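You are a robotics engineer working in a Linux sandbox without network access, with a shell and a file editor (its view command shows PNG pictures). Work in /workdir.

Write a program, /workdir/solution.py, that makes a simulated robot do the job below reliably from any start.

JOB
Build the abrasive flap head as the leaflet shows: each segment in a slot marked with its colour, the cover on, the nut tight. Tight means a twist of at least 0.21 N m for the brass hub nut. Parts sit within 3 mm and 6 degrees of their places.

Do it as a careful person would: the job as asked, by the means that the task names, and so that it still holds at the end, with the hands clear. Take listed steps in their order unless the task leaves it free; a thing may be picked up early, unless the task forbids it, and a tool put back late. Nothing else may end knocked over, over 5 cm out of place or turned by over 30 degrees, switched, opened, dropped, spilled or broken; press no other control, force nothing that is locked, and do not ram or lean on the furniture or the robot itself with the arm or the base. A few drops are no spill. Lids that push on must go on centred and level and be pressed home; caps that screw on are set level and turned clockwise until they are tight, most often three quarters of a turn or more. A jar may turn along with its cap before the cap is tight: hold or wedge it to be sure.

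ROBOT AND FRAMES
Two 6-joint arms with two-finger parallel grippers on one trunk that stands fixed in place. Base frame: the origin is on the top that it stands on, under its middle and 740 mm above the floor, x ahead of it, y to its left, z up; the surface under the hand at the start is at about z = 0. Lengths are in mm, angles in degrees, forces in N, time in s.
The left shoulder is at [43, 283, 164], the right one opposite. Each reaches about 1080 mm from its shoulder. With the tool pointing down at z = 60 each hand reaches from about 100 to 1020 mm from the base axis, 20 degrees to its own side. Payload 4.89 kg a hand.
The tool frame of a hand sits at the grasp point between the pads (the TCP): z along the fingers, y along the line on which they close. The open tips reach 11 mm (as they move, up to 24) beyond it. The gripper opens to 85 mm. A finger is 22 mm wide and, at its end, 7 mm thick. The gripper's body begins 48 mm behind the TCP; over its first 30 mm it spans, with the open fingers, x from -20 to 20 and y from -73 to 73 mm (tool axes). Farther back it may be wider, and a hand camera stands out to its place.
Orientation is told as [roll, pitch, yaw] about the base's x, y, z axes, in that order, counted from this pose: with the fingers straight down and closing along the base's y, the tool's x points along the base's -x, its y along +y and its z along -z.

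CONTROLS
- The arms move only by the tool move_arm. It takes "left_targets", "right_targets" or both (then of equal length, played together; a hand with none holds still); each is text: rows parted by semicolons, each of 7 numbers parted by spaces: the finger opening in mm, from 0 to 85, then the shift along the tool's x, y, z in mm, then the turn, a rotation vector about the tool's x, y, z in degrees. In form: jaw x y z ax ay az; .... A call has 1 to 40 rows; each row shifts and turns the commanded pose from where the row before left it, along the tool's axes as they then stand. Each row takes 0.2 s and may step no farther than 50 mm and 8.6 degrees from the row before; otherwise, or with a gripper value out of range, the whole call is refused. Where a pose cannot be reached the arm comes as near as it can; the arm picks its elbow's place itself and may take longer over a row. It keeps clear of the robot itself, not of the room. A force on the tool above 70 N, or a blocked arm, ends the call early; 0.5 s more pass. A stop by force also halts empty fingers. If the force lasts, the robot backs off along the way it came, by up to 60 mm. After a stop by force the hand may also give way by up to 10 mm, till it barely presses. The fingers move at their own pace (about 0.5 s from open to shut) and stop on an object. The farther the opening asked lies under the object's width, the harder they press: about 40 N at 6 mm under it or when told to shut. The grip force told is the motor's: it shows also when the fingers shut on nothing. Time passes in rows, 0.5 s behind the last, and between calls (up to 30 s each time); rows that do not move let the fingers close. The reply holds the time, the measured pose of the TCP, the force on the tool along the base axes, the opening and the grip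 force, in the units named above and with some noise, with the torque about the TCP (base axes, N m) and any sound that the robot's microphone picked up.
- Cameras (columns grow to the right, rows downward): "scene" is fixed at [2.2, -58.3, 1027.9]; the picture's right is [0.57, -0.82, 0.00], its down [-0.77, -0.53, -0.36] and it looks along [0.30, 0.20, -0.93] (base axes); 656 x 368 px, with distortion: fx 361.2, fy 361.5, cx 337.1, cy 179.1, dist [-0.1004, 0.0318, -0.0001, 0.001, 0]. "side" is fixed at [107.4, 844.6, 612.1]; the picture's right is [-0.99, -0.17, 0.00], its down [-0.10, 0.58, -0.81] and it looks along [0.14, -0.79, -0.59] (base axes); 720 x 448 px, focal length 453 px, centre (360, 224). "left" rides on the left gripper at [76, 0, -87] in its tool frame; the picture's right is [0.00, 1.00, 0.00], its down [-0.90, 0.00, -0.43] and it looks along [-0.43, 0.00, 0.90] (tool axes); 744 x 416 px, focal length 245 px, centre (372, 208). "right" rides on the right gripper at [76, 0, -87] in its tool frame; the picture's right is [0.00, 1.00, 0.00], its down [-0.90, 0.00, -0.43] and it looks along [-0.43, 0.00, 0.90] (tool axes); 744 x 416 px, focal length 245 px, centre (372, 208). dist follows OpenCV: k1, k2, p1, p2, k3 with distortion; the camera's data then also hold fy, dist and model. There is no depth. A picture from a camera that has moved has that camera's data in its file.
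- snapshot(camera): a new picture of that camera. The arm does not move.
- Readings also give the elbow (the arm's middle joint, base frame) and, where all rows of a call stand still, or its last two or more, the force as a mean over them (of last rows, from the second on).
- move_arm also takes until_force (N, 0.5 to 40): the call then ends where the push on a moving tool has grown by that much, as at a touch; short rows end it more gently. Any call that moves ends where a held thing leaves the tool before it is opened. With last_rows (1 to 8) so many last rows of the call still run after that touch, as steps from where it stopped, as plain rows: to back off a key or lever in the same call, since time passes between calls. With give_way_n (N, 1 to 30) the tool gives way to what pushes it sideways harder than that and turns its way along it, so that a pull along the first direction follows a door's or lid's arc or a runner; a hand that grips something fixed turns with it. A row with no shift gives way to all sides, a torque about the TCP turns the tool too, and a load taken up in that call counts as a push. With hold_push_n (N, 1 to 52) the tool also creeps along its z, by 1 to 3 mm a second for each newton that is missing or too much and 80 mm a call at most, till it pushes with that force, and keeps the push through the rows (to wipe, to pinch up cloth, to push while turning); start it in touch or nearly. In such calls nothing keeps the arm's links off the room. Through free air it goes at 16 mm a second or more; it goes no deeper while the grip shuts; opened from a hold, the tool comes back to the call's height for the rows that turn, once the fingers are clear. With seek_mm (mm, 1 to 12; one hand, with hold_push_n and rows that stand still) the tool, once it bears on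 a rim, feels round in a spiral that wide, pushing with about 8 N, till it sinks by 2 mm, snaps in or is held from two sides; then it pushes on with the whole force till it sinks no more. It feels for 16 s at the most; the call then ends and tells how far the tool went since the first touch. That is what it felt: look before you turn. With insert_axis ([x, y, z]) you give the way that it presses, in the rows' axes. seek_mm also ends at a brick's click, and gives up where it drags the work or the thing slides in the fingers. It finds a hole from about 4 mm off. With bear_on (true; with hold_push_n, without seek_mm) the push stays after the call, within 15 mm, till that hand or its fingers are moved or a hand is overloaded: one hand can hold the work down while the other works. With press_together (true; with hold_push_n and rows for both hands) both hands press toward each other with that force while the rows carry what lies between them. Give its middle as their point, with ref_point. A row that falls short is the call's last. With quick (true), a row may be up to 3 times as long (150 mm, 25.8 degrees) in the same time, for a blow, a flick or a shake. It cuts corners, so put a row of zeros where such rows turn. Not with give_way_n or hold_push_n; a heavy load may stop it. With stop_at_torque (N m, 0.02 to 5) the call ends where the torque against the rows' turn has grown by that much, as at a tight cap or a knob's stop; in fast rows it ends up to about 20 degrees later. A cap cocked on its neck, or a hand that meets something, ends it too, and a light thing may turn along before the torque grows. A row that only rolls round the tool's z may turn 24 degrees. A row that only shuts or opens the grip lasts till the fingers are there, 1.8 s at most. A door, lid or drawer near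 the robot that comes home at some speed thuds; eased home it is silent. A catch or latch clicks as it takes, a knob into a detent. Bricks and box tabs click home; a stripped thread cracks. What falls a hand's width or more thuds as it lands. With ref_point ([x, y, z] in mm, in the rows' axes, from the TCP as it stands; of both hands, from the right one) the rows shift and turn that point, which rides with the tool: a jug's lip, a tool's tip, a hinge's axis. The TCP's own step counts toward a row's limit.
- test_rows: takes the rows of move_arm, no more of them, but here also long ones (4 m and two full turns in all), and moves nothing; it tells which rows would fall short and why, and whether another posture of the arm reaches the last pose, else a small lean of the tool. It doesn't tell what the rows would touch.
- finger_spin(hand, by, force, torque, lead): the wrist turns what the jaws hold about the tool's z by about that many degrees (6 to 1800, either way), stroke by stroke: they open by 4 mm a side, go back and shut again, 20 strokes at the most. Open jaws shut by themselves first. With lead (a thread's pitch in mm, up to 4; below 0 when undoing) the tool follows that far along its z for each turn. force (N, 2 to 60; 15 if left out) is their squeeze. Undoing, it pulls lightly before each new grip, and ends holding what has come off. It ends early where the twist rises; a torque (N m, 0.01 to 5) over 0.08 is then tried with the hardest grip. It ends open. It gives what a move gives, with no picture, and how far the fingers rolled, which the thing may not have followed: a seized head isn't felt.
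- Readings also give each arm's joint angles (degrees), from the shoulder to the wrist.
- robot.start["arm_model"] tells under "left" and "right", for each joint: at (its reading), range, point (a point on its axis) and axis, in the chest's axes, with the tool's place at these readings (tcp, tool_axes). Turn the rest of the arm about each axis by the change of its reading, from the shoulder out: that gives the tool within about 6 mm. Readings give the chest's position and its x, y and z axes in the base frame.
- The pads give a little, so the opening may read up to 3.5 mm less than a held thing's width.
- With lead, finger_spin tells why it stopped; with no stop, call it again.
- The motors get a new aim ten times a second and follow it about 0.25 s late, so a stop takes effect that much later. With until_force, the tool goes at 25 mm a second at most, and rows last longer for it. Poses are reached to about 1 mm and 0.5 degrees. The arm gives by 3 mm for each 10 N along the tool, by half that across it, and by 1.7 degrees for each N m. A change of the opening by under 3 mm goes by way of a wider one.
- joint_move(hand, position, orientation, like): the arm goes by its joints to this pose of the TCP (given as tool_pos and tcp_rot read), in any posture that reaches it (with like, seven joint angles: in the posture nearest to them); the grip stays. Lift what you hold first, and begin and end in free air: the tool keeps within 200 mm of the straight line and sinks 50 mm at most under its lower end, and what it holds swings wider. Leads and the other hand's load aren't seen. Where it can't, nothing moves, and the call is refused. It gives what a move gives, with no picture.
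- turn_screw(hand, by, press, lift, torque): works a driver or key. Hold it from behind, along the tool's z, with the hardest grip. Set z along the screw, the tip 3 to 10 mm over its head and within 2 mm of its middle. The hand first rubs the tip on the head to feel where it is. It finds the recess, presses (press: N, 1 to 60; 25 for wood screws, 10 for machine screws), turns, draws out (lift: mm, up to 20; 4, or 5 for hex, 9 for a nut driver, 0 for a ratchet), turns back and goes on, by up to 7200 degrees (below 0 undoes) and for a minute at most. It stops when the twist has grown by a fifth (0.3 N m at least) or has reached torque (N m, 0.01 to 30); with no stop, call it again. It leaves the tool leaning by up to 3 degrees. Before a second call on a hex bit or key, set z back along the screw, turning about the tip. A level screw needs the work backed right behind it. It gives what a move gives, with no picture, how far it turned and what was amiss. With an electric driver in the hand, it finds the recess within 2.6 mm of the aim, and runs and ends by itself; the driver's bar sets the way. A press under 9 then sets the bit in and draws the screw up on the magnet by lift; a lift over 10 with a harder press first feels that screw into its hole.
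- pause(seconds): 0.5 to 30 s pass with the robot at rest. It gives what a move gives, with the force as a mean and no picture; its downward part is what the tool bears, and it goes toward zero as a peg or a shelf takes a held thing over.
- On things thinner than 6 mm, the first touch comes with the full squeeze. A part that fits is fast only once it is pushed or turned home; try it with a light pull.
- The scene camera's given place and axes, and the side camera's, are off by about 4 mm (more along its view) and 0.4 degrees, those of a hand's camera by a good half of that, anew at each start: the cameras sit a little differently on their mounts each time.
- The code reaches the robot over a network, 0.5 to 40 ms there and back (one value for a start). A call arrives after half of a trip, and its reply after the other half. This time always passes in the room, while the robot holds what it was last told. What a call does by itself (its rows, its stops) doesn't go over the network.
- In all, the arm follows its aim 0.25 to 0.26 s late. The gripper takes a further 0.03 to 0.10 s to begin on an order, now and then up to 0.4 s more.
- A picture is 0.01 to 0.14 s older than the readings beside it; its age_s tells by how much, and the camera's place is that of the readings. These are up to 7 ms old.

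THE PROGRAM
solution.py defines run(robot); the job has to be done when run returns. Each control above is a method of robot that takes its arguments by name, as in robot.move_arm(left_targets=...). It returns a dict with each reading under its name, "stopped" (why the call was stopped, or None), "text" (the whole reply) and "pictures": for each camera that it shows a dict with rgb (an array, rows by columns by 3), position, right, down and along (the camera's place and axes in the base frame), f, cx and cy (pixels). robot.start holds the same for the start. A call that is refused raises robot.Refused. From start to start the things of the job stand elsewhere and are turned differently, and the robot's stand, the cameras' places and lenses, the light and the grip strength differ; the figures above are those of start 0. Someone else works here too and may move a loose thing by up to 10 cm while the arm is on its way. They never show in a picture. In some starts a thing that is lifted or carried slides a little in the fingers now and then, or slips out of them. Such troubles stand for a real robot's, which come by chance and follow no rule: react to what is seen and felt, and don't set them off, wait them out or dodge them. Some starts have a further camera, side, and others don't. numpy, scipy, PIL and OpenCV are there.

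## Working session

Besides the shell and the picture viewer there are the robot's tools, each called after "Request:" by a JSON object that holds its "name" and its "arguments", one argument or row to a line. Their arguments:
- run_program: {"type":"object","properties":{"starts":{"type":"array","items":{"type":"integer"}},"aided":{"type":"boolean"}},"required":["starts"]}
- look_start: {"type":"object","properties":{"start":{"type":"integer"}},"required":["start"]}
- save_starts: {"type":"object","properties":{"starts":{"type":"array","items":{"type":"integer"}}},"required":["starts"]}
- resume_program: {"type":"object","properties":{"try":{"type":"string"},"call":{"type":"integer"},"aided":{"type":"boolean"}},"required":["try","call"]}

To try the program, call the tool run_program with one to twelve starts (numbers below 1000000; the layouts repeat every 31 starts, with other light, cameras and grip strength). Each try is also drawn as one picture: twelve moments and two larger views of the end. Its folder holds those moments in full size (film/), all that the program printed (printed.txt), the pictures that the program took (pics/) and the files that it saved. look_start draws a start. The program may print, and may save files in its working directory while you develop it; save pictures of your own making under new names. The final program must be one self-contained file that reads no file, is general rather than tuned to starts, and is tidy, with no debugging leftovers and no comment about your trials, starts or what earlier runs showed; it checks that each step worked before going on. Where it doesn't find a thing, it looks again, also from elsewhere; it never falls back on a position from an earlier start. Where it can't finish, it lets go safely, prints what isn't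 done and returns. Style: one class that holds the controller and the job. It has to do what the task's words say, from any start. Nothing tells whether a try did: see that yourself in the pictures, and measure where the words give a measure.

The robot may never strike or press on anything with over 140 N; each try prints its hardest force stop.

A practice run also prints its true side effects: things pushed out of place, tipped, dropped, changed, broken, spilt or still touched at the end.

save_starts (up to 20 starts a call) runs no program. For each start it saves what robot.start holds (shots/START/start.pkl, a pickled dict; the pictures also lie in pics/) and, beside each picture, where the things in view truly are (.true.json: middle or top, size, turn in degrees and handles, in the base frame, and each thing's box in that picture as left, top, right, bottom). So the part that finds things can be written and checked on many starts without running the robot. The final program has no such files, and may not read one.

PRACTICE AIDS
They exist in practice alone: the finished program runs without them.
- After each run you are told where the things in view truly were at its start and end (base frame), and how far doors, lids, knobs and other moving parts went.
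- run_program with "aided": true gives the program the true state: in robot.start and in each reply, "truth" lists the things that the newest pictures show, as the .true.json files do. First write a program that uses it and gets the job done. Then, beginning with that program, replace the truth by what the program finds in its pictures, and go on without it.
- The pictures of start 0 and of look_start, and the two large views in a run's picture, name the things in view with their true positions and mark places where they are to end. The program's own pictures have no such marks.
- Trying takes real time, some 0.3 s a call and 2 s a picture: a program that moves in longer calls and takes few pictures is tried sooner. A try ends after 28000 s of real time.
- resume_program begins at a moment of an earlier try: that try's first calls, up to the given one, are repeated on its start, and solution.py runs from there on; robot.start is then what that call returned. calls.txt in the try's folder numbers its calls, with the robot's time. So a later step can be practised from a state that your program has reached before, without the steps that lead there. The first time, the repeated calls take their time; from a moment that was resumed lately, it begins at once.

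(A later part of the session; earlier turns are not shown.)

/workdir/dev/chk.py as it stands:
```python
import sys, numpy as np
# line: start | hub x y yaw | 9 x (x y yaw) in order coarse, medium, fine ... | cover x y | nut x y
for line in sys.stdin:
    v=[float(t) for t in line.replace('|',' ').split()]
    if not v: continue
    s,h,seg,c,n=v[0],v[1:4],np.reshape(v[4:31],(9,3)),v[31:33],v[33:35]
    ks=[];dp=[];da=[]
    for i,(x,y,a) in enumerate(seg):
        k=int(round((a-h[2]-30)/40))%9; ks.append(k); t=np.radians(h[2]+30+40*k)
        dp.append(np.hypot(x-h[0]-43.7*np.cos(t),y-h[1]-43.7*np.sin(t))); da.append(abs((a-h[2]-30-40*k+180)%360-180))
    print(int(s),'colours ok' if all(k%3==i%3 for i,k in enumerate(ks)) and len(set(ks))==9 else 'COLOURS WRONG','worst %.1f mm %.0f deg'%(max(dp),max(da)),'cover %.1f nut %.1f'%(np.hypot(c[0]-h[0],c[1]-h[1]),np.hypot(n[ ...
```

Request:
{"name": "run_program", "arguments": {
  "starts": [219,222,223,225,226,227,228,230,231,232,233,234]
}}

```text
start 219: the program ran to its end; ended at 1016 s after 583 calls; force stops 0; side effects: none; picture: runs/046_start219/film.png
truly, at the start (base frame, mm): slotted hub middle [366.0, -321.0, 40.0], turned 53.0 degrees; coarse abrasive segment middle [61.0, 87.0, 6.0], turned 52.0 degrees; medium abrasive segment middle [326.0, 269.0, 20.0], turned -24.0 degrees; fine abrasive segment middle [249.0, 333.0, 20.0], turned -49.0 degrees; coarse abrasive segment middle [140.0, -259.0, 20.0], turned 44.0 degrees; medium abrasive segment middle [212.0, -181.0, 20.0], turned -174.0 degrees; fine abrasive segment middle [357.0, 31.0, 20.0], turned -179.0 degrees; coarse abrasive segment middle [372.0, 126.0, 20.0], turned 110.0 degrees; medium abrasive segment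 middle [146.0, -89.0, 20.0], turned -174.0 degrees; fine abrasive segment middle [214.0, -462.0, 6.0], turned 130.0 degrees; hub cover middle [410.0, -133.0, 8.0], turned -28.0 degrees; brass hub nut middle [316.0, 201.0, 9.0], turned 82.0 degrees; flap head leaflet middle [576.0, -156.0, 133.0], turned -93.0 degrees; ribbed block middle [228.0, -342.0, 10.0], turned -96.0 degrees
truly, at the end (base frame, mm): slotted hub middle [367.0, -323.0, 40.0], turned -3.0 degrees; coarse abrasive segment middle [330.0, -298.0, 30.0], turned 144.0 degrees; medium abrasive segment middle [394.0, -359.0, 30.0], turned -53.0 degrees; fine abrasive segment middle [337.0, -355.0, 30.0], turned -133.0 degrees; coarse abrasive segment middle [407.0, -302.0, 30.0], turned 30.0 degrees; medium abrasive segment middle [324.0, -328.0, 30.0], turned -175.0 degrees; fine abrasive segment middle [411.0, -332.0, 30.0], turned -10.0 degrees; coarse abrasive segment middle [365.0, -367.0, 30.0], turned -94.0 degrees; medium abrasive segment middle [384.0, -282.0, 30.0], turned 68.0 degrees; fine abrasive segment middle [354.0, -280.0, 30.0], turned 106.0 degrees; hub cover middle [367.0, -323.0, 58.0], turned 180.0 degrees; brass hub nut middle [367.0, -323.0, 75.0], turned -108.0 degrees
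The flap head is built. The nut took a twist of 0.37 N m.

start 222: the program ran to its end; ended at 889 s after 539 calls; force stops 0; side effects: none; picture: runs/046_start222/film.png
truly, at the start (base frame, mm): slotted hub middle [257.0, 47.0, 40.0], turned -99.0 degrees; coarse abrasive segment middle [251.0, 153.0, 20.0], turned -18.0 degrees; medium abrasive segment middle [130.0, -120.0, 20.0], turned 11.0 degrees; fine abrasive segment middle [432.0, 213.0, 20.0], turned -115.0 degrees; coarse abrasive segment middle [298.0, -86.0, 20.0], turned -50.0 degrees; medium abrasive segment middle [167.0, 33.0, 20.0], turned 84.0 degrees; fine abrasive segment middle [402.0, -46.0, 20.0], turned 139.0 degrees; coarse abrasive segment middle [317.0, 404.0, 20.0], turned 154.0 degrees; medium abrasive segment middle [166.0, -281.0, 20.0], turned -32.0 degrees; fine abrasive segment middle [328.0, -299.0, 20.0], turned -155.0 degrees; hub cover middle [402.0, -209.0, 8.0], turned 168.0 degrees; brass hub nut middle [342.0, 262.0, 9.0], turned -131.0 degrees; flap head leaflet middle [569.0, -120.0, 133.0], turned -93.0 degrees; ribbed block middle [230.0, -220.0, 10.0], turned -90.0 degrees
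truly, at the end (base frame, mm): slotted hub middle [258.0, 49.0, 40.0], turned -104.0 degrees; coarse abrasive segment middle [289.0, 80.0, 30.0], turned 48.0 degrees; medium abrasive segment middle [295.0, 25.0, 30.0], turned -34.0 degrees; fine abrasive segment middle [302.0, 53.0, 30.0], turned 6.0 degrees; coarse abrasive segment middle [216.0, 60.0, 30.0], turned 166.0 degrees; medium abrasive segment middle [219.0, 29.0, 30.0], turned -154.0 degrees; fine abrasive segment middle [240.0, 9.0, 30.0], turned -114.0 degrees; coarse abrasive segment middle [270.0, 7.0, 30.0], turned -73.0 degrees; medium abrasive segment middle [262.0, 92.0, 30.0], turned 86.0 degrees; fine abrasive segment middle [232.0, 83.0, 30.0], turned 127.0 degrees; hub cover middle [259.0, 48.0, 58.0], turned 109.0 degrees; brass hub nut middle [258.0, 49.0, 75.0], turned -20.0 degrees
The flap head is built. The nut took a twist of 0.41 N m.

start 223: the program ran to its end; ended at 1008 s after 603 calls; force stops 0; side effects: none; picture: runs/046_start223/film.png
truly, at the start (base frame, mm): slotted hub middle [299.0, -153.0, 40.0], turned -88.0 degrees; coarse abrasive segment middle [265.0, 26.0, 20.0], turned 167.0 degrees; medium abrasive segment middle [387.0, 155.0, 20.0], turned -150.0 degrees; fine abrasive segment middle [279.0, 311.0, 20.0], turned 103.0 degrees; coarse abrasive segment middle [414.0, -193.0, 20.0], turned 22.0 degrees; medium abrasive segment middle [324.0, 51.0, 20.0], turned 52.0 degrees; fine abrasive segment middle [316.0, -312.0, 6.0], turned -100.0 degrees; coarse abrasive segment middle [159.0, 278.0, 20.0], turned -131.0 degrees; medium abrasive segment middle [158.0, -53.0, 20.0], turned 154.0 degrees; fine abrasive segment middle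 [176.0, -203.0, 20.0], turned 1.0 degrees; hub cover middle [402.0, -28.0, 8.0], turned -46.0 degrees; brass hub nut middle [447.0, 213.0, 9.0], turned 100.0 degrees; flap head leaflet middle [573.0, -169.0, 133.0], turned -95.0 degrees
truly, at the end (base frame, mm): slotted hub middle [299.0, -154.0, 40.0], turned -100.0 degrees; coarse abrasive segment middle [314.0, -195.0, 30.0], turned -70.0 degrees; medium abrasive segment middle [298.0, -110.0, 30.0], turned 93.0 degrees; fine abrasive segment middle [284.0, -195.0, 30.0], turned -111.0 degrees; coarse abrasive segment middle [255.0, -146.0, 30.0], turned 170.0 degrees; medium abrasive segment middle [337.0, -175.0, 30.0], turned -29.0 degrees; fine abrasive segment middle [342.0, -146.0, 30.0], turned 11.0 degrees; coarse abrasive segment middle [326.0, -120.0, 30.0], turned 51.0 degrees; medium abrasive segment middle [261.0, -176.0, 30.0], turned -149.0 degrees; fine abrasive segment middle [269.0, -120.0, 30.0], turned 132.0 degrees; hub cover middle [299.0, -154.0, 58.0], turned -116.0 degrees; brass hub nut middle [299.0, -154.0, 75.0], turned -126.0 degrees
Looking again: a part has slipped out of the fingers
The flap head is built. The nut took a twist of 0.36 N m.

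start 225: the program ran to its end; ended at 828 s after 514 calls; force stops 0; side effects: none; picture: runs/046_start225/film.png
truly, at the start (base frame, mm): slotted hub middle [263.0, 17.0, 40.0], turned 3.0 degrees; coarse abrasive segment middle [132.0, 110.0, 20.0], turned 71.0 degrees; medium abrasive segment middle [307.0, -89.0, 20.0], turned 82.0 degrees; fine abrasive segment middle [191.0, 288.0, 32.0], turned 170.0 degrees; coarse abrasive segment middle [299.0, -217.0, 20.0], turned -130.0 degrees; medium abrasive segment middle [301.0, 316.0, 20.0], turned -138.0 degrees; fine abrasive segment middle [327.0, 122.0, 20.0], turned -114.0 degrees; coarse abrasive segment middle [326.0, 241.0, 20.0], turned -12.0 degrees; medium abrasive segment middle [167.0, -307.0, 20.0], turned 90.0 degrees; fine abrasive segment middle [355.0, -288.0, 20.0], turned 39.0 degrees; hub cover middle [397.0, -41.0, 8.0], turned -20.0 degrees; brass hub nut middle [139.0, -64.0, 9.0], turned -170.0 degrees; flap head leaflet middle [586.0, -52.0, 133.0], turned -80.0 degrees; ribbed block middle [230.0, -220.0, 10.0], turned -90.0 degrees
truly, at the end (base frame, mm): slotted hub middle [264.0, 16.0, 40.0], turned -1.0 degrees; coarse abrasive segment middle [226.0, 38.0, 30.0], turned 149.0 degrees; medium abrasive segment middle [280.0, 56.0, 30.0], turned 69.0 degrees; fine abrasive segment middle [250.0, 57.0, 30.0], turned 110.0 degrees; coarse abrasive segment middle [302.0, 37.0, 30.0], turned 29.0 degrees; medium abrasive segment middle [291.0, -18.0, 30.0], turned -51.0 degrees; fine abrasive segment middle [307.0, 7.0, 30.0], turned -10.0 degrees; coarse abrasive segment middle [263.0, -28.0, 30.0], turned -91.0 degrees; medium abrasive segment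 middle [220.0, 8.0, 30.0], turned -171.0 degrees; fine abrasive segment middle [236.0, -18.0, 30.0], turned -130.0 degrees; hub cover middle [264.0, 15.0, 58.0], turned -110.0 degrees; brass hub nut middle [264.0, 16.0, 75.0], turned -163.0 degrees
The flap head is built. The nut took a twist of 0.35 N m.

start 226: the program ran to its end; ended at 858 s after 532 calls; force stops 0; side effects: none; picture: runs/046_start226/film.png
truly, at the start (base frame, mm): slotted hub middle [355.0, -199.0, 40.0], turned -171.0 degrees; coarse abrasive segment middle [301.0, 48.0, 20.0], turned -178.0 degrees; medium abrasive segment middle [328.0, -1.0, 20.0], turned -91.0 degrees; fine abrasive segment middle [275.0, 339.0, 20.0], turned -117.0 degrees; coarse abrasive segment middle [210.0, -189.0, 20.0], turned 98.0 degrees; medium abrasive segment middle [325.0, 168.0, 20.0], turned 174.0 degrees; fine abrasive segment middle [225.0, -42.0, 20.0], turned 38.0 degrees; coarse abrasive segment middle [394.0, 134.0, 20.0], turned 168.0 degrees; medium abrasive segment middle [361.0, -363.0, 20.0], turned 169.0 degrees; fine abrasive segment middle [168.0, -250.0, 20.0], turned -135.0 degrees; hub cover middle [140.0, -62.0, 8.0], turned -11.0 degrees; brass hub nut middle [124.0, 99.0, 9.0], turned -85.0 degrees; flap head leaflet middle [560.0, -3.0, 133.0], turned -82.0 degrees; ribbed block middle [230.0, 160.0, 10.0], turned -90.0 degrees
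truly, at the end (base frame, mm): slotted hub middle [353.0, -197.0, 40.0], turned -174.0 degrees; coarse abrasive segment middle [317.0, -224.0, 30.0], turned -144.0 degrees; medium abrasive segment middle [343.0, -240.0, 30.0], turned -104.0 degrees; fine abrasive segment middle [372.0, -236.0, 30.0], turned -63.0 degrees; coarse abrasive segment middle [349.0, -154.0, 30.0], turned 96.0 degrees; medium abrasive segment middle [395.0, -185.0, 30.0], turned 16.0 degrees; fine abrasive segment middle [309.0, -194.0, 30.0], turned 176.0 degrees; coarse abrasive segment middle [394.0, -215.0, 30.0], turned -23.0 degrees; medium abrasive segment middle [321.0, -167.0, 30.0], turned 136.0 degrees; fine abrasive segment middle [377.0, -161.0, 30.0], turned 56.0 degrees; hub cover middle [353.0, -197.0, 58.0], turned 59.0 degrees; brass hub nut middle [353.0, -197.0, 75.0], turned -58.0 degrees
Looking again: a part has slipped out of the fingers
The flap head is built. The nut took a twist of 0.37 N m.

start 227: the program ran to its end; ended at 985 s after 576 calls; force stops 0; side effects: none; picture: runs/046_start227/film.png
truly, at the start (base frame, mm): slotted hub middle [240.0, -42.0, 40.0], turned 90.0 degrees; coarse abrasive segment middle [354.0, 26.0, 20.0], turned -141.0 degrees; medium abrasive segment middle [147.0, -130.0, 20.0], turned -159.0 degrees; fine abrasive segment middle [154.0, 252.0, 20.0], turned 115.0 degrees; coarse abrasive segment middle [132.0, -75.0, 20.0], turned 53.0 degrees; medium abrasive segment middle [156.0, 127.0, 20.0], turned 76.0 degrees; fine abrasive segment middle [320.0, -218.0, 20.0], turned 132.0 degrees; coarse abrasive segment middle [322.0, 198.0, 20.0], turned -12.0 degrees; medium abrasive segment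 middle [318.0, -353.0, 20.0], turned 94.0 degrees; fine abrasive segment middle [260.0, -184.0, 20.0], turned -14.0 degrees; hub cover middle [390.0, -387.0, 8.0], turned 3.0 degrees; brass hub nut middle [404.0, -225.0, 9.0], turned 134.0 degrees; flap head leaflet middle [587.0, -199.0, 133.0], turned -89.0 degrees; ribbed block middle [230.0, -320.0, 10.0], turned -90.0 degrees
truly, at the end (base frame, mm): slotted hub middle [239.0, -41.0, 40.0], turned 87.0 degrees; coarse abrasive segment middle [283.0, -43.0, 30.0], turned -4.0 degrees; medium abrasive segment middle [244.0, -85.0, 30.0], turned -83.0 degrees; fine abrasive segment middle [249.0, 2.0, 30.0], turned 76.0 degrees; coarse abrasive segment middle [214.0, -78.0, 30.0], turned -123.0 degrees; medium abrasive segment middle [275.0, -14.0, 30.0], turned 38.0 degrees; fine abrasive segment middle [272.0, -70.0, 30.0], turned -42.0 degrees; coarse abrasive segment middle [219.0, -1.0, 30.0], turned 117.0 degrees; medium abrasive segment middle [199.0, -23.0, 30.0], turned 157.0 degrees; fine abrasive segment middle [197.0, -53.0, 30.0], turned -163.0 degrees; hub cover middle [239.0, -40.0, 58.0], turned -45.0 degrees; brass hub nut middle [239.0, -41.0, 75.0], turned 169.0 degrees
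Looking again: a part has slipped out of the fingers
The flap head is built. The nut took a twist of 0.33 N m.

start 228: the program ran to its end; ended at 1610 s after 890 calls; force stops 0; side effects: none; picture: runs/046_start228/film.png
truly, at the start (base frame, mm): slotted hub middle [306.0, 213.0, 40.0], turned 82.0 degrees; coarse abrasive segment middle [117.0, 68.0, 32.0], turned 146.0 degrees; medium abrasive segment middle [210.0, -12.0, 20.0], turned -103.0 degrees; fine abrasive segment middle [240.0, 376.0, 20.0], turned -115.0 degrees; coarse abrasive segment middle [279.0, -186.0, 20.0], turned -75.0 degrees; medium abrasive segment middle [105.0, -105.0, 20.0], turned -77.0 degrees; fine abrasive segment middle [241.0, -400.0, 20.0], turned -137.0 degrees; coarse abrasive segment middle [283.0, 32.0, 20.0], turned 167.0 degrees; medium abrasive segment middle [317.0, -70.0, 20.0], turned 117.0 degrees; fine abrasive segment middle [87.0, -219.0, 20.0], turned 15.0 degrees; hub cover middle [330.0, -284.0, 8.0], turned 30.0 degrees; brass hub nut middle [19.0, 215.0, 9.0], turned -115.0 degrees; flap head leaflet middle [520.0, 20.0, 133.0], turned -100.0 degrees
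truly, at the end (base frame, mm): slotted hub middle [306.0, 213.0, 40.0], turned 79.0 degrees; coarse abrasive segment middle [349.0, 205.0, 30.0], turned -11.0 degrees; medium abrasive segment middle [304.0, 168.0, 30.0], turned -91.0 degrees; fine abrasive segment middle [263.0, 206.0, 30.0], turned -171.0 degrees; coarse abrasive segment middle [291.0, 255.0, 30.0], turned 109.0 degrees; medium abrasive segment middle [268.0, 236.0, 30.0], turned 149.0 degrees; fine abrasive segment middle [322.0, 254.0, 30.0], turned 69.0 degrees; coarse abrasive segment middle [277.0, 180.0, 30.0], turned -131.0 degrees; medium abrasive segment middle [344.0, 234.0, 30.0], turned 29.0 degrees; fine abrasive segment middle [333.0, 179.0, 30.0], turned -51.0 degrees; hub cover middle [306.0, 214.0, 58.0], turned -71.0 degrees; brass hub nut middle [306.0, 213.0, 75.0], turned 88.0 degrees
Looking again: a part has slipped out of the fingers
Looking again: a part has slipped out of the fingers
Looking again: a part has slipped out of the fingers
Looking again: a part has slipped out of the fingers
Looking again: a part has slipped out of the fingers
Looking again: a part has slipped out of the fingers
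The flap head is built. The nut took a twist of 0.34 N m.

start 230: the program ran to its end; ended at 949 s after 566 calls; force stops 0; side effects: none; picture: runs/046_start230/film.png
truly, at the start (base frame, mm): slotted hub middle [360.0, -140.0, 40.0], turned 107.0 degrees; coarse abrasive segment middle [356.0, -17.0, 20.0], turned -56.0 degrees; medium abrasive segment middle [213.0, -188.0, 20.0], turned -38.0 degrees; fine abrasive segment middle [304.0, 225.0, 20.0], turned 168.0 degrees; coarse abrasive segment middle [289.0, -33.0, 20.0], turned 83.0 degrees; medium abrasive segment middle [163.0, 276.0, 20.0], turned -103.0 degrees; fine abrasive segment middle [261.0, -429.0, 20.0], turned -4.0 degrees; coarse abrasive segment middle [334.0, 99.0, 20.0], turned -143.0 degrees; medium abrasive segment middle [237.0, -90.0, 20.0], turned 13.0 degrees; fine abrasive segment middle [213.0, -357.0, 28.0], turned -3.0 degrees; hub cover middle [357.0, -290.0, 8.0], turned 9.0 degrees; brass hub nut middle [139.0, -58.0, 9.0], turned -150.0 degrees; flap head leaflet middle [584.0, -197.0, 133.0], turned -94.0 degrees
truly, at the end (base frame, mm): slotted hub middle [358.0, -138.0, 40.0], turned 106.0 degrees; coarse abrasive segment middle [401.0, -127.0, 30.0], turned 15.0 degrees; medium abrasive segment middle [384.0, -103.0, 30.0], turned 55.0 degrees; fine abrasive segment middle [322.0, -164.0, 30.0], turned -144.0 degrees; coarse abrasive segment middle [347.0, -181.0, 30.0], turned -104.0 degrees; medium abrasive segment middle [378.0, -178.0, 30.0], turned -64.0 degrees; fine abrasive segment middle [355.0, -95.0, 30.0], turned 96.0 degrees; coarse abrasive segment middle [327.0, -107.0, 30.0], turned 136.0 degrees; medium abrasive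 segment middle [315.0, -134.0, 30.0], turned 175.0 degrees; fine abrasive segment middle [399.0, -156.0, 30.0], turned -24.0 degrees; hub cover middle [359.0, -138.0, 58.0], turned 58.0 degrees; brass hub nut middle [358.0, -138.0, 75.0], turned 25.0 degrees
Looking again: a part has slipped out of the fingers
The flap head is built. The nut took a twist of 0.33 N m.

start 231: the program ran to its end; ended at 1083 s after 651 calls; force stops 0; side effects: none; picture: runs/046_start231/film.png
truly, at the start (base frame, mm): slotted hub middle [319.0, -28.0, 40.0], turned 42.0 degrees; coarse abrasive segment middle [305.0, 284.0, 20.0], turned 162.0 degrees; medium abrasive segment middle [144.0, 250.0, 20.0], turned -40.0 degrees; fine abrasive segment middle [391.0, 130.0, 20.0], turned 32.0 degrees; coarse abrasive segment middle [176.0, -9.0, 20.0], turned -117.0 degrees; medium abrasive segment middle [168.0, 178.0, 20.0], turned -94.0 degrees; fine abrasive segment middle [160.0, -306.0, 20.0], turned 60.0 degrees; coarse abrasive segment middle [188.0, 88.0, 20.0], turned 105.0 degrees; medium abrasive segment middle [159.0, -153.0, 20.0], turned -19.0 degrees; fine abrasive segment middle [170.0, -244.0, 25.0], turned 13.0 degrees; hub cover middle [354.0, -335.0, 8.0], turned 152.0 degrees; brass hub nut middle [322.0, 111.0, 9.0], turned -93.0 degrees; flap head leaflet middle [559.0, 106.0, 133.0], turned -93.0 degrees; ribbed block middle [230.0, -220.0, 10.0], turned -90.0 degrees
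truly, at the end (base frame, mm): slotted hub middle [318.0, -29.0, 40.0], turned 37.0 degrees; coarse abrasive segment middle [334.0, 12.0, 30.0], turned 69.0 degrees; medium abrasive segment middle [360.0, -38.0, 30.0], turned -13.0 degrees; fine abrasive segment middle [281.0, -5.0, 30.0], turned 148.0 degrees; coarse abrasive segment middle [344.0, -64.0, 30.0], turned -53.0 degrees; medium abrasive segment middle [305.0, 13.0, 30.0], turned 107.0 degrees; fine abrasive segment middle [357.0, -8.0, 30.0], turned 27.0 degrees; coarse abrasive segment middle [274.0, -34.0, 30.0], turned -173.0 degrees; medium abrasive segment middle [287.0, -61.0, 30.0], turned -133.0 degrees; fine abrasive segment middle [316.0, -73.0, 30.0], turned -93.0 degrees; hub cover middle [317.0, -29.0, 58.0], turned 178.0 degrees; brass hub nut middle [318.0, -29.0, 75.0], turned 39.0 degrees
Looking again: a part has slipped out of the fingers
The flap head is built. The nut took a twist of 0.33 N m.

start 232: the program ran to its end; ended at 928 s after 540 calls; force stops 0; side effects: none; picture: runs/046_start232/film.png
truly, at the start (base frame, mm): slotted hub middle [363.0, -174.0, 40.0], turned -57.0 degrees; coarse abrasive segment middle [239.0, 345.0, 20.0], turned -158.0 degrees; medium abrasive segment middle [167.0, -102.0, 20.0], turned -144.0 degrees; fine abrasive segment middle [273.0, 12.0, 20.0], turned 147.0 degrees; coarse abrasive segment middle [282.0, -304.0, 20.0], turned -74.0 degrees; medium abrasive segment middle [88.0, 100.0, 6.0], turned -88.0 degrees; fine abrasive segment middle [375.0, -24.0, 20.0], turned 134.0 degrees; coarse abrasive segment middle [352.0, 228.0, 20.0], turned 161.0 degrees; medium abrasive segment middle [165.0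, -308.0, 20.0], turned -173.0 degrees; fine abrasive segment middle [213.0, -190.0, 20.0], turned -34.0 degrees; hub cover middle [380.0, -336.0, 8.0], turned 144.0 degrees; brass hub nut middle [329.0, 68.0, 9.0], turned -133.0 degrees; flap head leaflet middle [580.0, -79.0, 133.0], turned -89.0 degrees
truly, at the end (base frame, mm): slotted hub middle [362.0, -175.0, 40.0], turned -61.0 degrees; coarse abrasive segment middle [400.0, -198.0, 30.0], turned -31.0 degrees; medium abrasive segment middle [346.0, -216.0, 30.0], turned -111.0 degrees; fine abrasive segment middle [391.0, -142.0, 30.0], turned 49.0 degrees; coarse abrasive segment middle [363.0, -131.0, 30.0], turned 89.0 degrees; medium abrasive segment middle [334.0, -141.0, 30.0], turned 129.0 degrees; fine abrasive segment middle [319.0, -166.0, 30.0], turned 169.0 degrees; coarse abrasive segment middle [323.0, -196.0, 30.0], turned -151.0 degrees; medium abrasive segment middle [405.0, -168.0, 30.0], turned 9.0 degrees; fine abrasive segment middle [376.0, -217.0, 30.0], turned -71.0 degrees; hub cover middle [363.0, -175.0, 58.0], turned -98.0 degrees; brass hub nut middle [362.0, -175.0, 75.0], turned -37.0 degrees
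The flap head is built. The nut took a twist of 0.37 N m.

start 233: the program ran to its end; ended at 761 s after 480 calls; force stops 0; side effects: none; picture: runs/046_start233/film.png
truly, at the start (base frame, mm): slotted hub middle [330.0, 67.0, 40.0], turned -172.0 degrees; coarse abrasive segment middle [183.0, 350.0, 20.0], turned 30.0 degrees; medium abrasive segment middle [366.0, -74.0, 20.0], turned -34.0 degrees; fine abrasive segment middle [119.0, 130.0, 20.0], turned 80.0 degrees; coarse abrasive segment middle [108.0, -158.0, 20.0], turned 167.0 degrees; medium abrasive segment middle [319.0, 210.0, 20.0], turned 56.0 degrees; fine abrasive segment middle [230.0, -19.0, 20.0], turned 92.0 degrees; coarse abrasive segment middle [126.0, 4.0, 20.0], turned 17.0 degrees; medium abrasive segment middle [254.0, -195.0, 20.0], turned -164.0 degrees; fine abrasive segment middle [306.0, -156.0, 20.0], turned -11.0 degrees; hub cover middle [301.0, -300.0, 8.0], turned 94.0 degrees; brass hub nut middle [249.0, -101.0, 9.0], turned -124.0 degrees; flap head leaflet middle [548.0, -32.0, 133.0], turned -84.0 degrees
truly, at the end (base frame, mm): slotted hub middle [330.0, 67.0, 40.0], turned -174.0 degrees; coarse abrasive segment middle [293.0, 41.0, 30.0], turned -145.0 degrees; medium abrasive segment middle [318.0, 25.0, 30.0], turned -106.0 degrees; fine abrasive segment middle [286.0, 69.0, 30.0], turned 175.0 degrees; coarse abrasive segment middle [325.0, 110.0, 30.0], turned 96.0 degrees; medium abrasive segment middle [372.0, 79.0, 30.0], turned 16.0 degrees; fine abrasive segment middle [355.0, 102.0, 30.0], turned 55.0 degrees; coarse abrasive segment middle [370.0, 49.0, 30.0], turned -23.0 degrees; medium abrasive segment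 middle [298.0, 96.0, 30.0], turned 136.0 degrees; fine abrasive segment middle [349.0, 27.0, 30.0], turned -64.0 degrees; hub cover middle [329.0, 67.0, 58.0], turned -6.0 degrees; brass hub nut middle [330.0, 67.0, 75.0], turned -21.0 degrees
The flap head is built. The nut took a twist of 0.36 N m.

start 234: the program ran to its end; ended at 1130 s after 670 calls; force stops 0; side effects: none; picture: runs/046_start234/film.png
truly, at the start (base frame, mm): slotted hub middle [260.0, -90.0, 40.0], turned -90.0 degrees; coarse abrasive segment middle [180.0, -164.0, 20.0], turned -73.0 degrees; medium abrasive segment middle [392.0, 14.0, 20.0], turned 135.0 degrees; fine abrasive segment middle [295.0, 294.0, 20.0], turned -103.0 degrees; coarse abrasive segment middle [274.0, -303.0, 27.0], turned 23.0 degrees; medium abrasive segment middle [390.0, 188.0, 20.0], turned -129.0 degrees; fine abrasive segment middle [261.0, 11.0, 20.0], turned -122.0 degrees; coarse abrasive segment middle [191.0, 263.0, 6.0], turned -33.0 degrees; medium abrasive segment middle [398.0, -170.0, 20.0], turned 179.0 degrees; fine abrasive segment middle [147.0, -283.0, 20.0], turned 1.0 degrees; hub cover middle [349.0, -364.0, 8.0], turned -63.0 degrees; brass hub nut middle [268.0, -221.0, 9.0], turned 70.0 degrees; flap head leaflet middle [577.0, -32.0, 133.0], turned -79.0 degrees
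truly, at the end (base frame, mm): slotted hub middle [258.0, -91.0, 40.0], turned -113.0 degrees; coarse abrasive segment middle [216.0, -74.0, 30.0], turned 159.0 degrees; medium abrasive segment middle [289.0, -121.0, 30.0], turned -45.0 degrees; fine abrasive segment middle [232.0, -128.0, 30.0], turned -125.0 degrees; coarse abrasive segment middle [262.0, -135.0, 30.0], turned -84.0 degrees; medium abrasive segment middle [214.0, -104.0, 30.0], turned -162.0 degrees; fine abrasive segment middle [238.0, -52.0, 30.0], turned 118.0 degrees; coarse abrasive segment middle [293.0, -64.0, 30.0], turned 37.0 degrees; medium abrasive segment middle [267.0, -48.0, 30.0], turned 77.0 degrees; fine abrasive segment middle [302.0, -93.0, 30.0], turned -2.0 degrees; hub cover middle [258.0, -91.0, 58.0], turned 154.0 degrees; brass hub nut middle [258.0, -91.0, 75.0], turned -6.0 degrees
Looking again: a part has slipped out of the fingers
The flap head is built. The nut took a twist of 0.35 N m.
```

```bash
cd /workdir; python3 dev/chk.py <<'E'
219|367 -323 -3|330 -298 144 394 -359 -53 337 -355 -133 407 -302 30 324 -328 -175 411 -332 -10 365 -367 -94 384 -282 68 354 -280 106|367 -323|367 -323
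222|258 49 -104|289 80 48 295 25 -34 302 53 6 216 60 166 219 29 -154 240 9 -114 270 7 -73 262 92 86 232 83 127|259 48|258 49
223|299 -154 -100|314 -195 -70 298 -110 93 284 -195 -111 255 -146 170 337 -175 -29 342 -146 11 326 -120 51 261 -176 -149 269 -120 132|299 -154|299 -154
225|264 16 -1|226 38 149 280 56 69 250 57 110 302 37 29 291 -18 -51 307 7 -10 263 -28 -91 220 8 -171 236 -18 -130|264 15|264 16
226|353 -197 -174|317 -224 -144 343 -240 -104 372 -236 -63 349 -154 96 395 -185 16 309 -194 176 394 -215 -23 321 -167 136 377 -161 56|353 -197|353 -197
227|239 -41 87|283 -43 -4 244 -85 -83 249 2 76 214 -78 -123 275 -14 38 272 -70 -42 219 -1 117 199 -23 157 197 -53 -163|239 -40|239 -41
228|306 213 79|349 205 -11 304 168 -91 263 206 -171 291 255 109 268 236 149 322 254 69 277 180 -131 344 234 29 333 179 -51|306 214|306 213
230|358 -138 106|401 -127 15 384 -103 55 322 -164 -144 347 -181 -104 378 -178 -64 355 -95 96 327 -107 136 315 -134 175 399 -156 -24|359 -138|358 -138
231|318 -29 37|334 12 69 360 -38 -13 281 -5 148 344 -64 -53 305 13 107 357 -8 27 274 -34 -173 287 -61 -133 316 -73 -93|317 -29|318 -29
232|362 -175 -61|400 -198 -31 346 -216 -111 391 -142 49 363 -131 89 334 -141 129 319 -166 169 323 -196 -151 405 -168 9 376 -217 -71|363 -175|362 -175
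233|330 67 -174|293 41 -145 318 25 -106 286 69 175 325 110 96 372 79 16 355 102 55 370 49 -23 298 96 136 349 27 -64|329 67|330 67
234|258 -91 -113|216 -74 159 289 -121 -45 232 -128 -125 262 -135 -84 214 -104 -162 238 -52 118 293 -64 37 267 -48 77 302 -93 -2|258 -91|258 -91
E
ls runs/046_start219/pics | tail -6
```

```text
219 colours ok worst 1.6 mm 3 deg cover 0.0 nut 0.0
222 colours ok worst 1.4 mm 2 deg cover 1.4 nut 0.0
223 colours ok worst 2.0 mm 3 deg cover 0.0 nut 0.0
225 colours ok worst 1.4 mm 1 deg cover 1.0 nut 0.0
226 colours ok worst 1.5 mm 1 deg cover 0.0 nut 0.0
227 colours ok worst 1.3 mm 1 deg cover 1.0 nut 0.0
228 colours ok worst 1.8 mm 0 deg cover 1.0 nut 0.0
230 colours ok worst 2.0 mm 1 deg cover 1.0 nut 0.0
231 colours ok worst 1.3 mm 2 deg cover 1.0 nut 0.0
232 colours ok worst 0.8 mm 0 deg cover 1.0 nut 0.0
233 colours ok worst 1.7 mm 2 deg cover 1.0 nut 0.0
234 colours ok worst 2.2 mm 2 deg cover 0.0 nut 0.0
596_right.json
596_right.png
636_right.json
636_right.png
638_right.json
638_right.png
```

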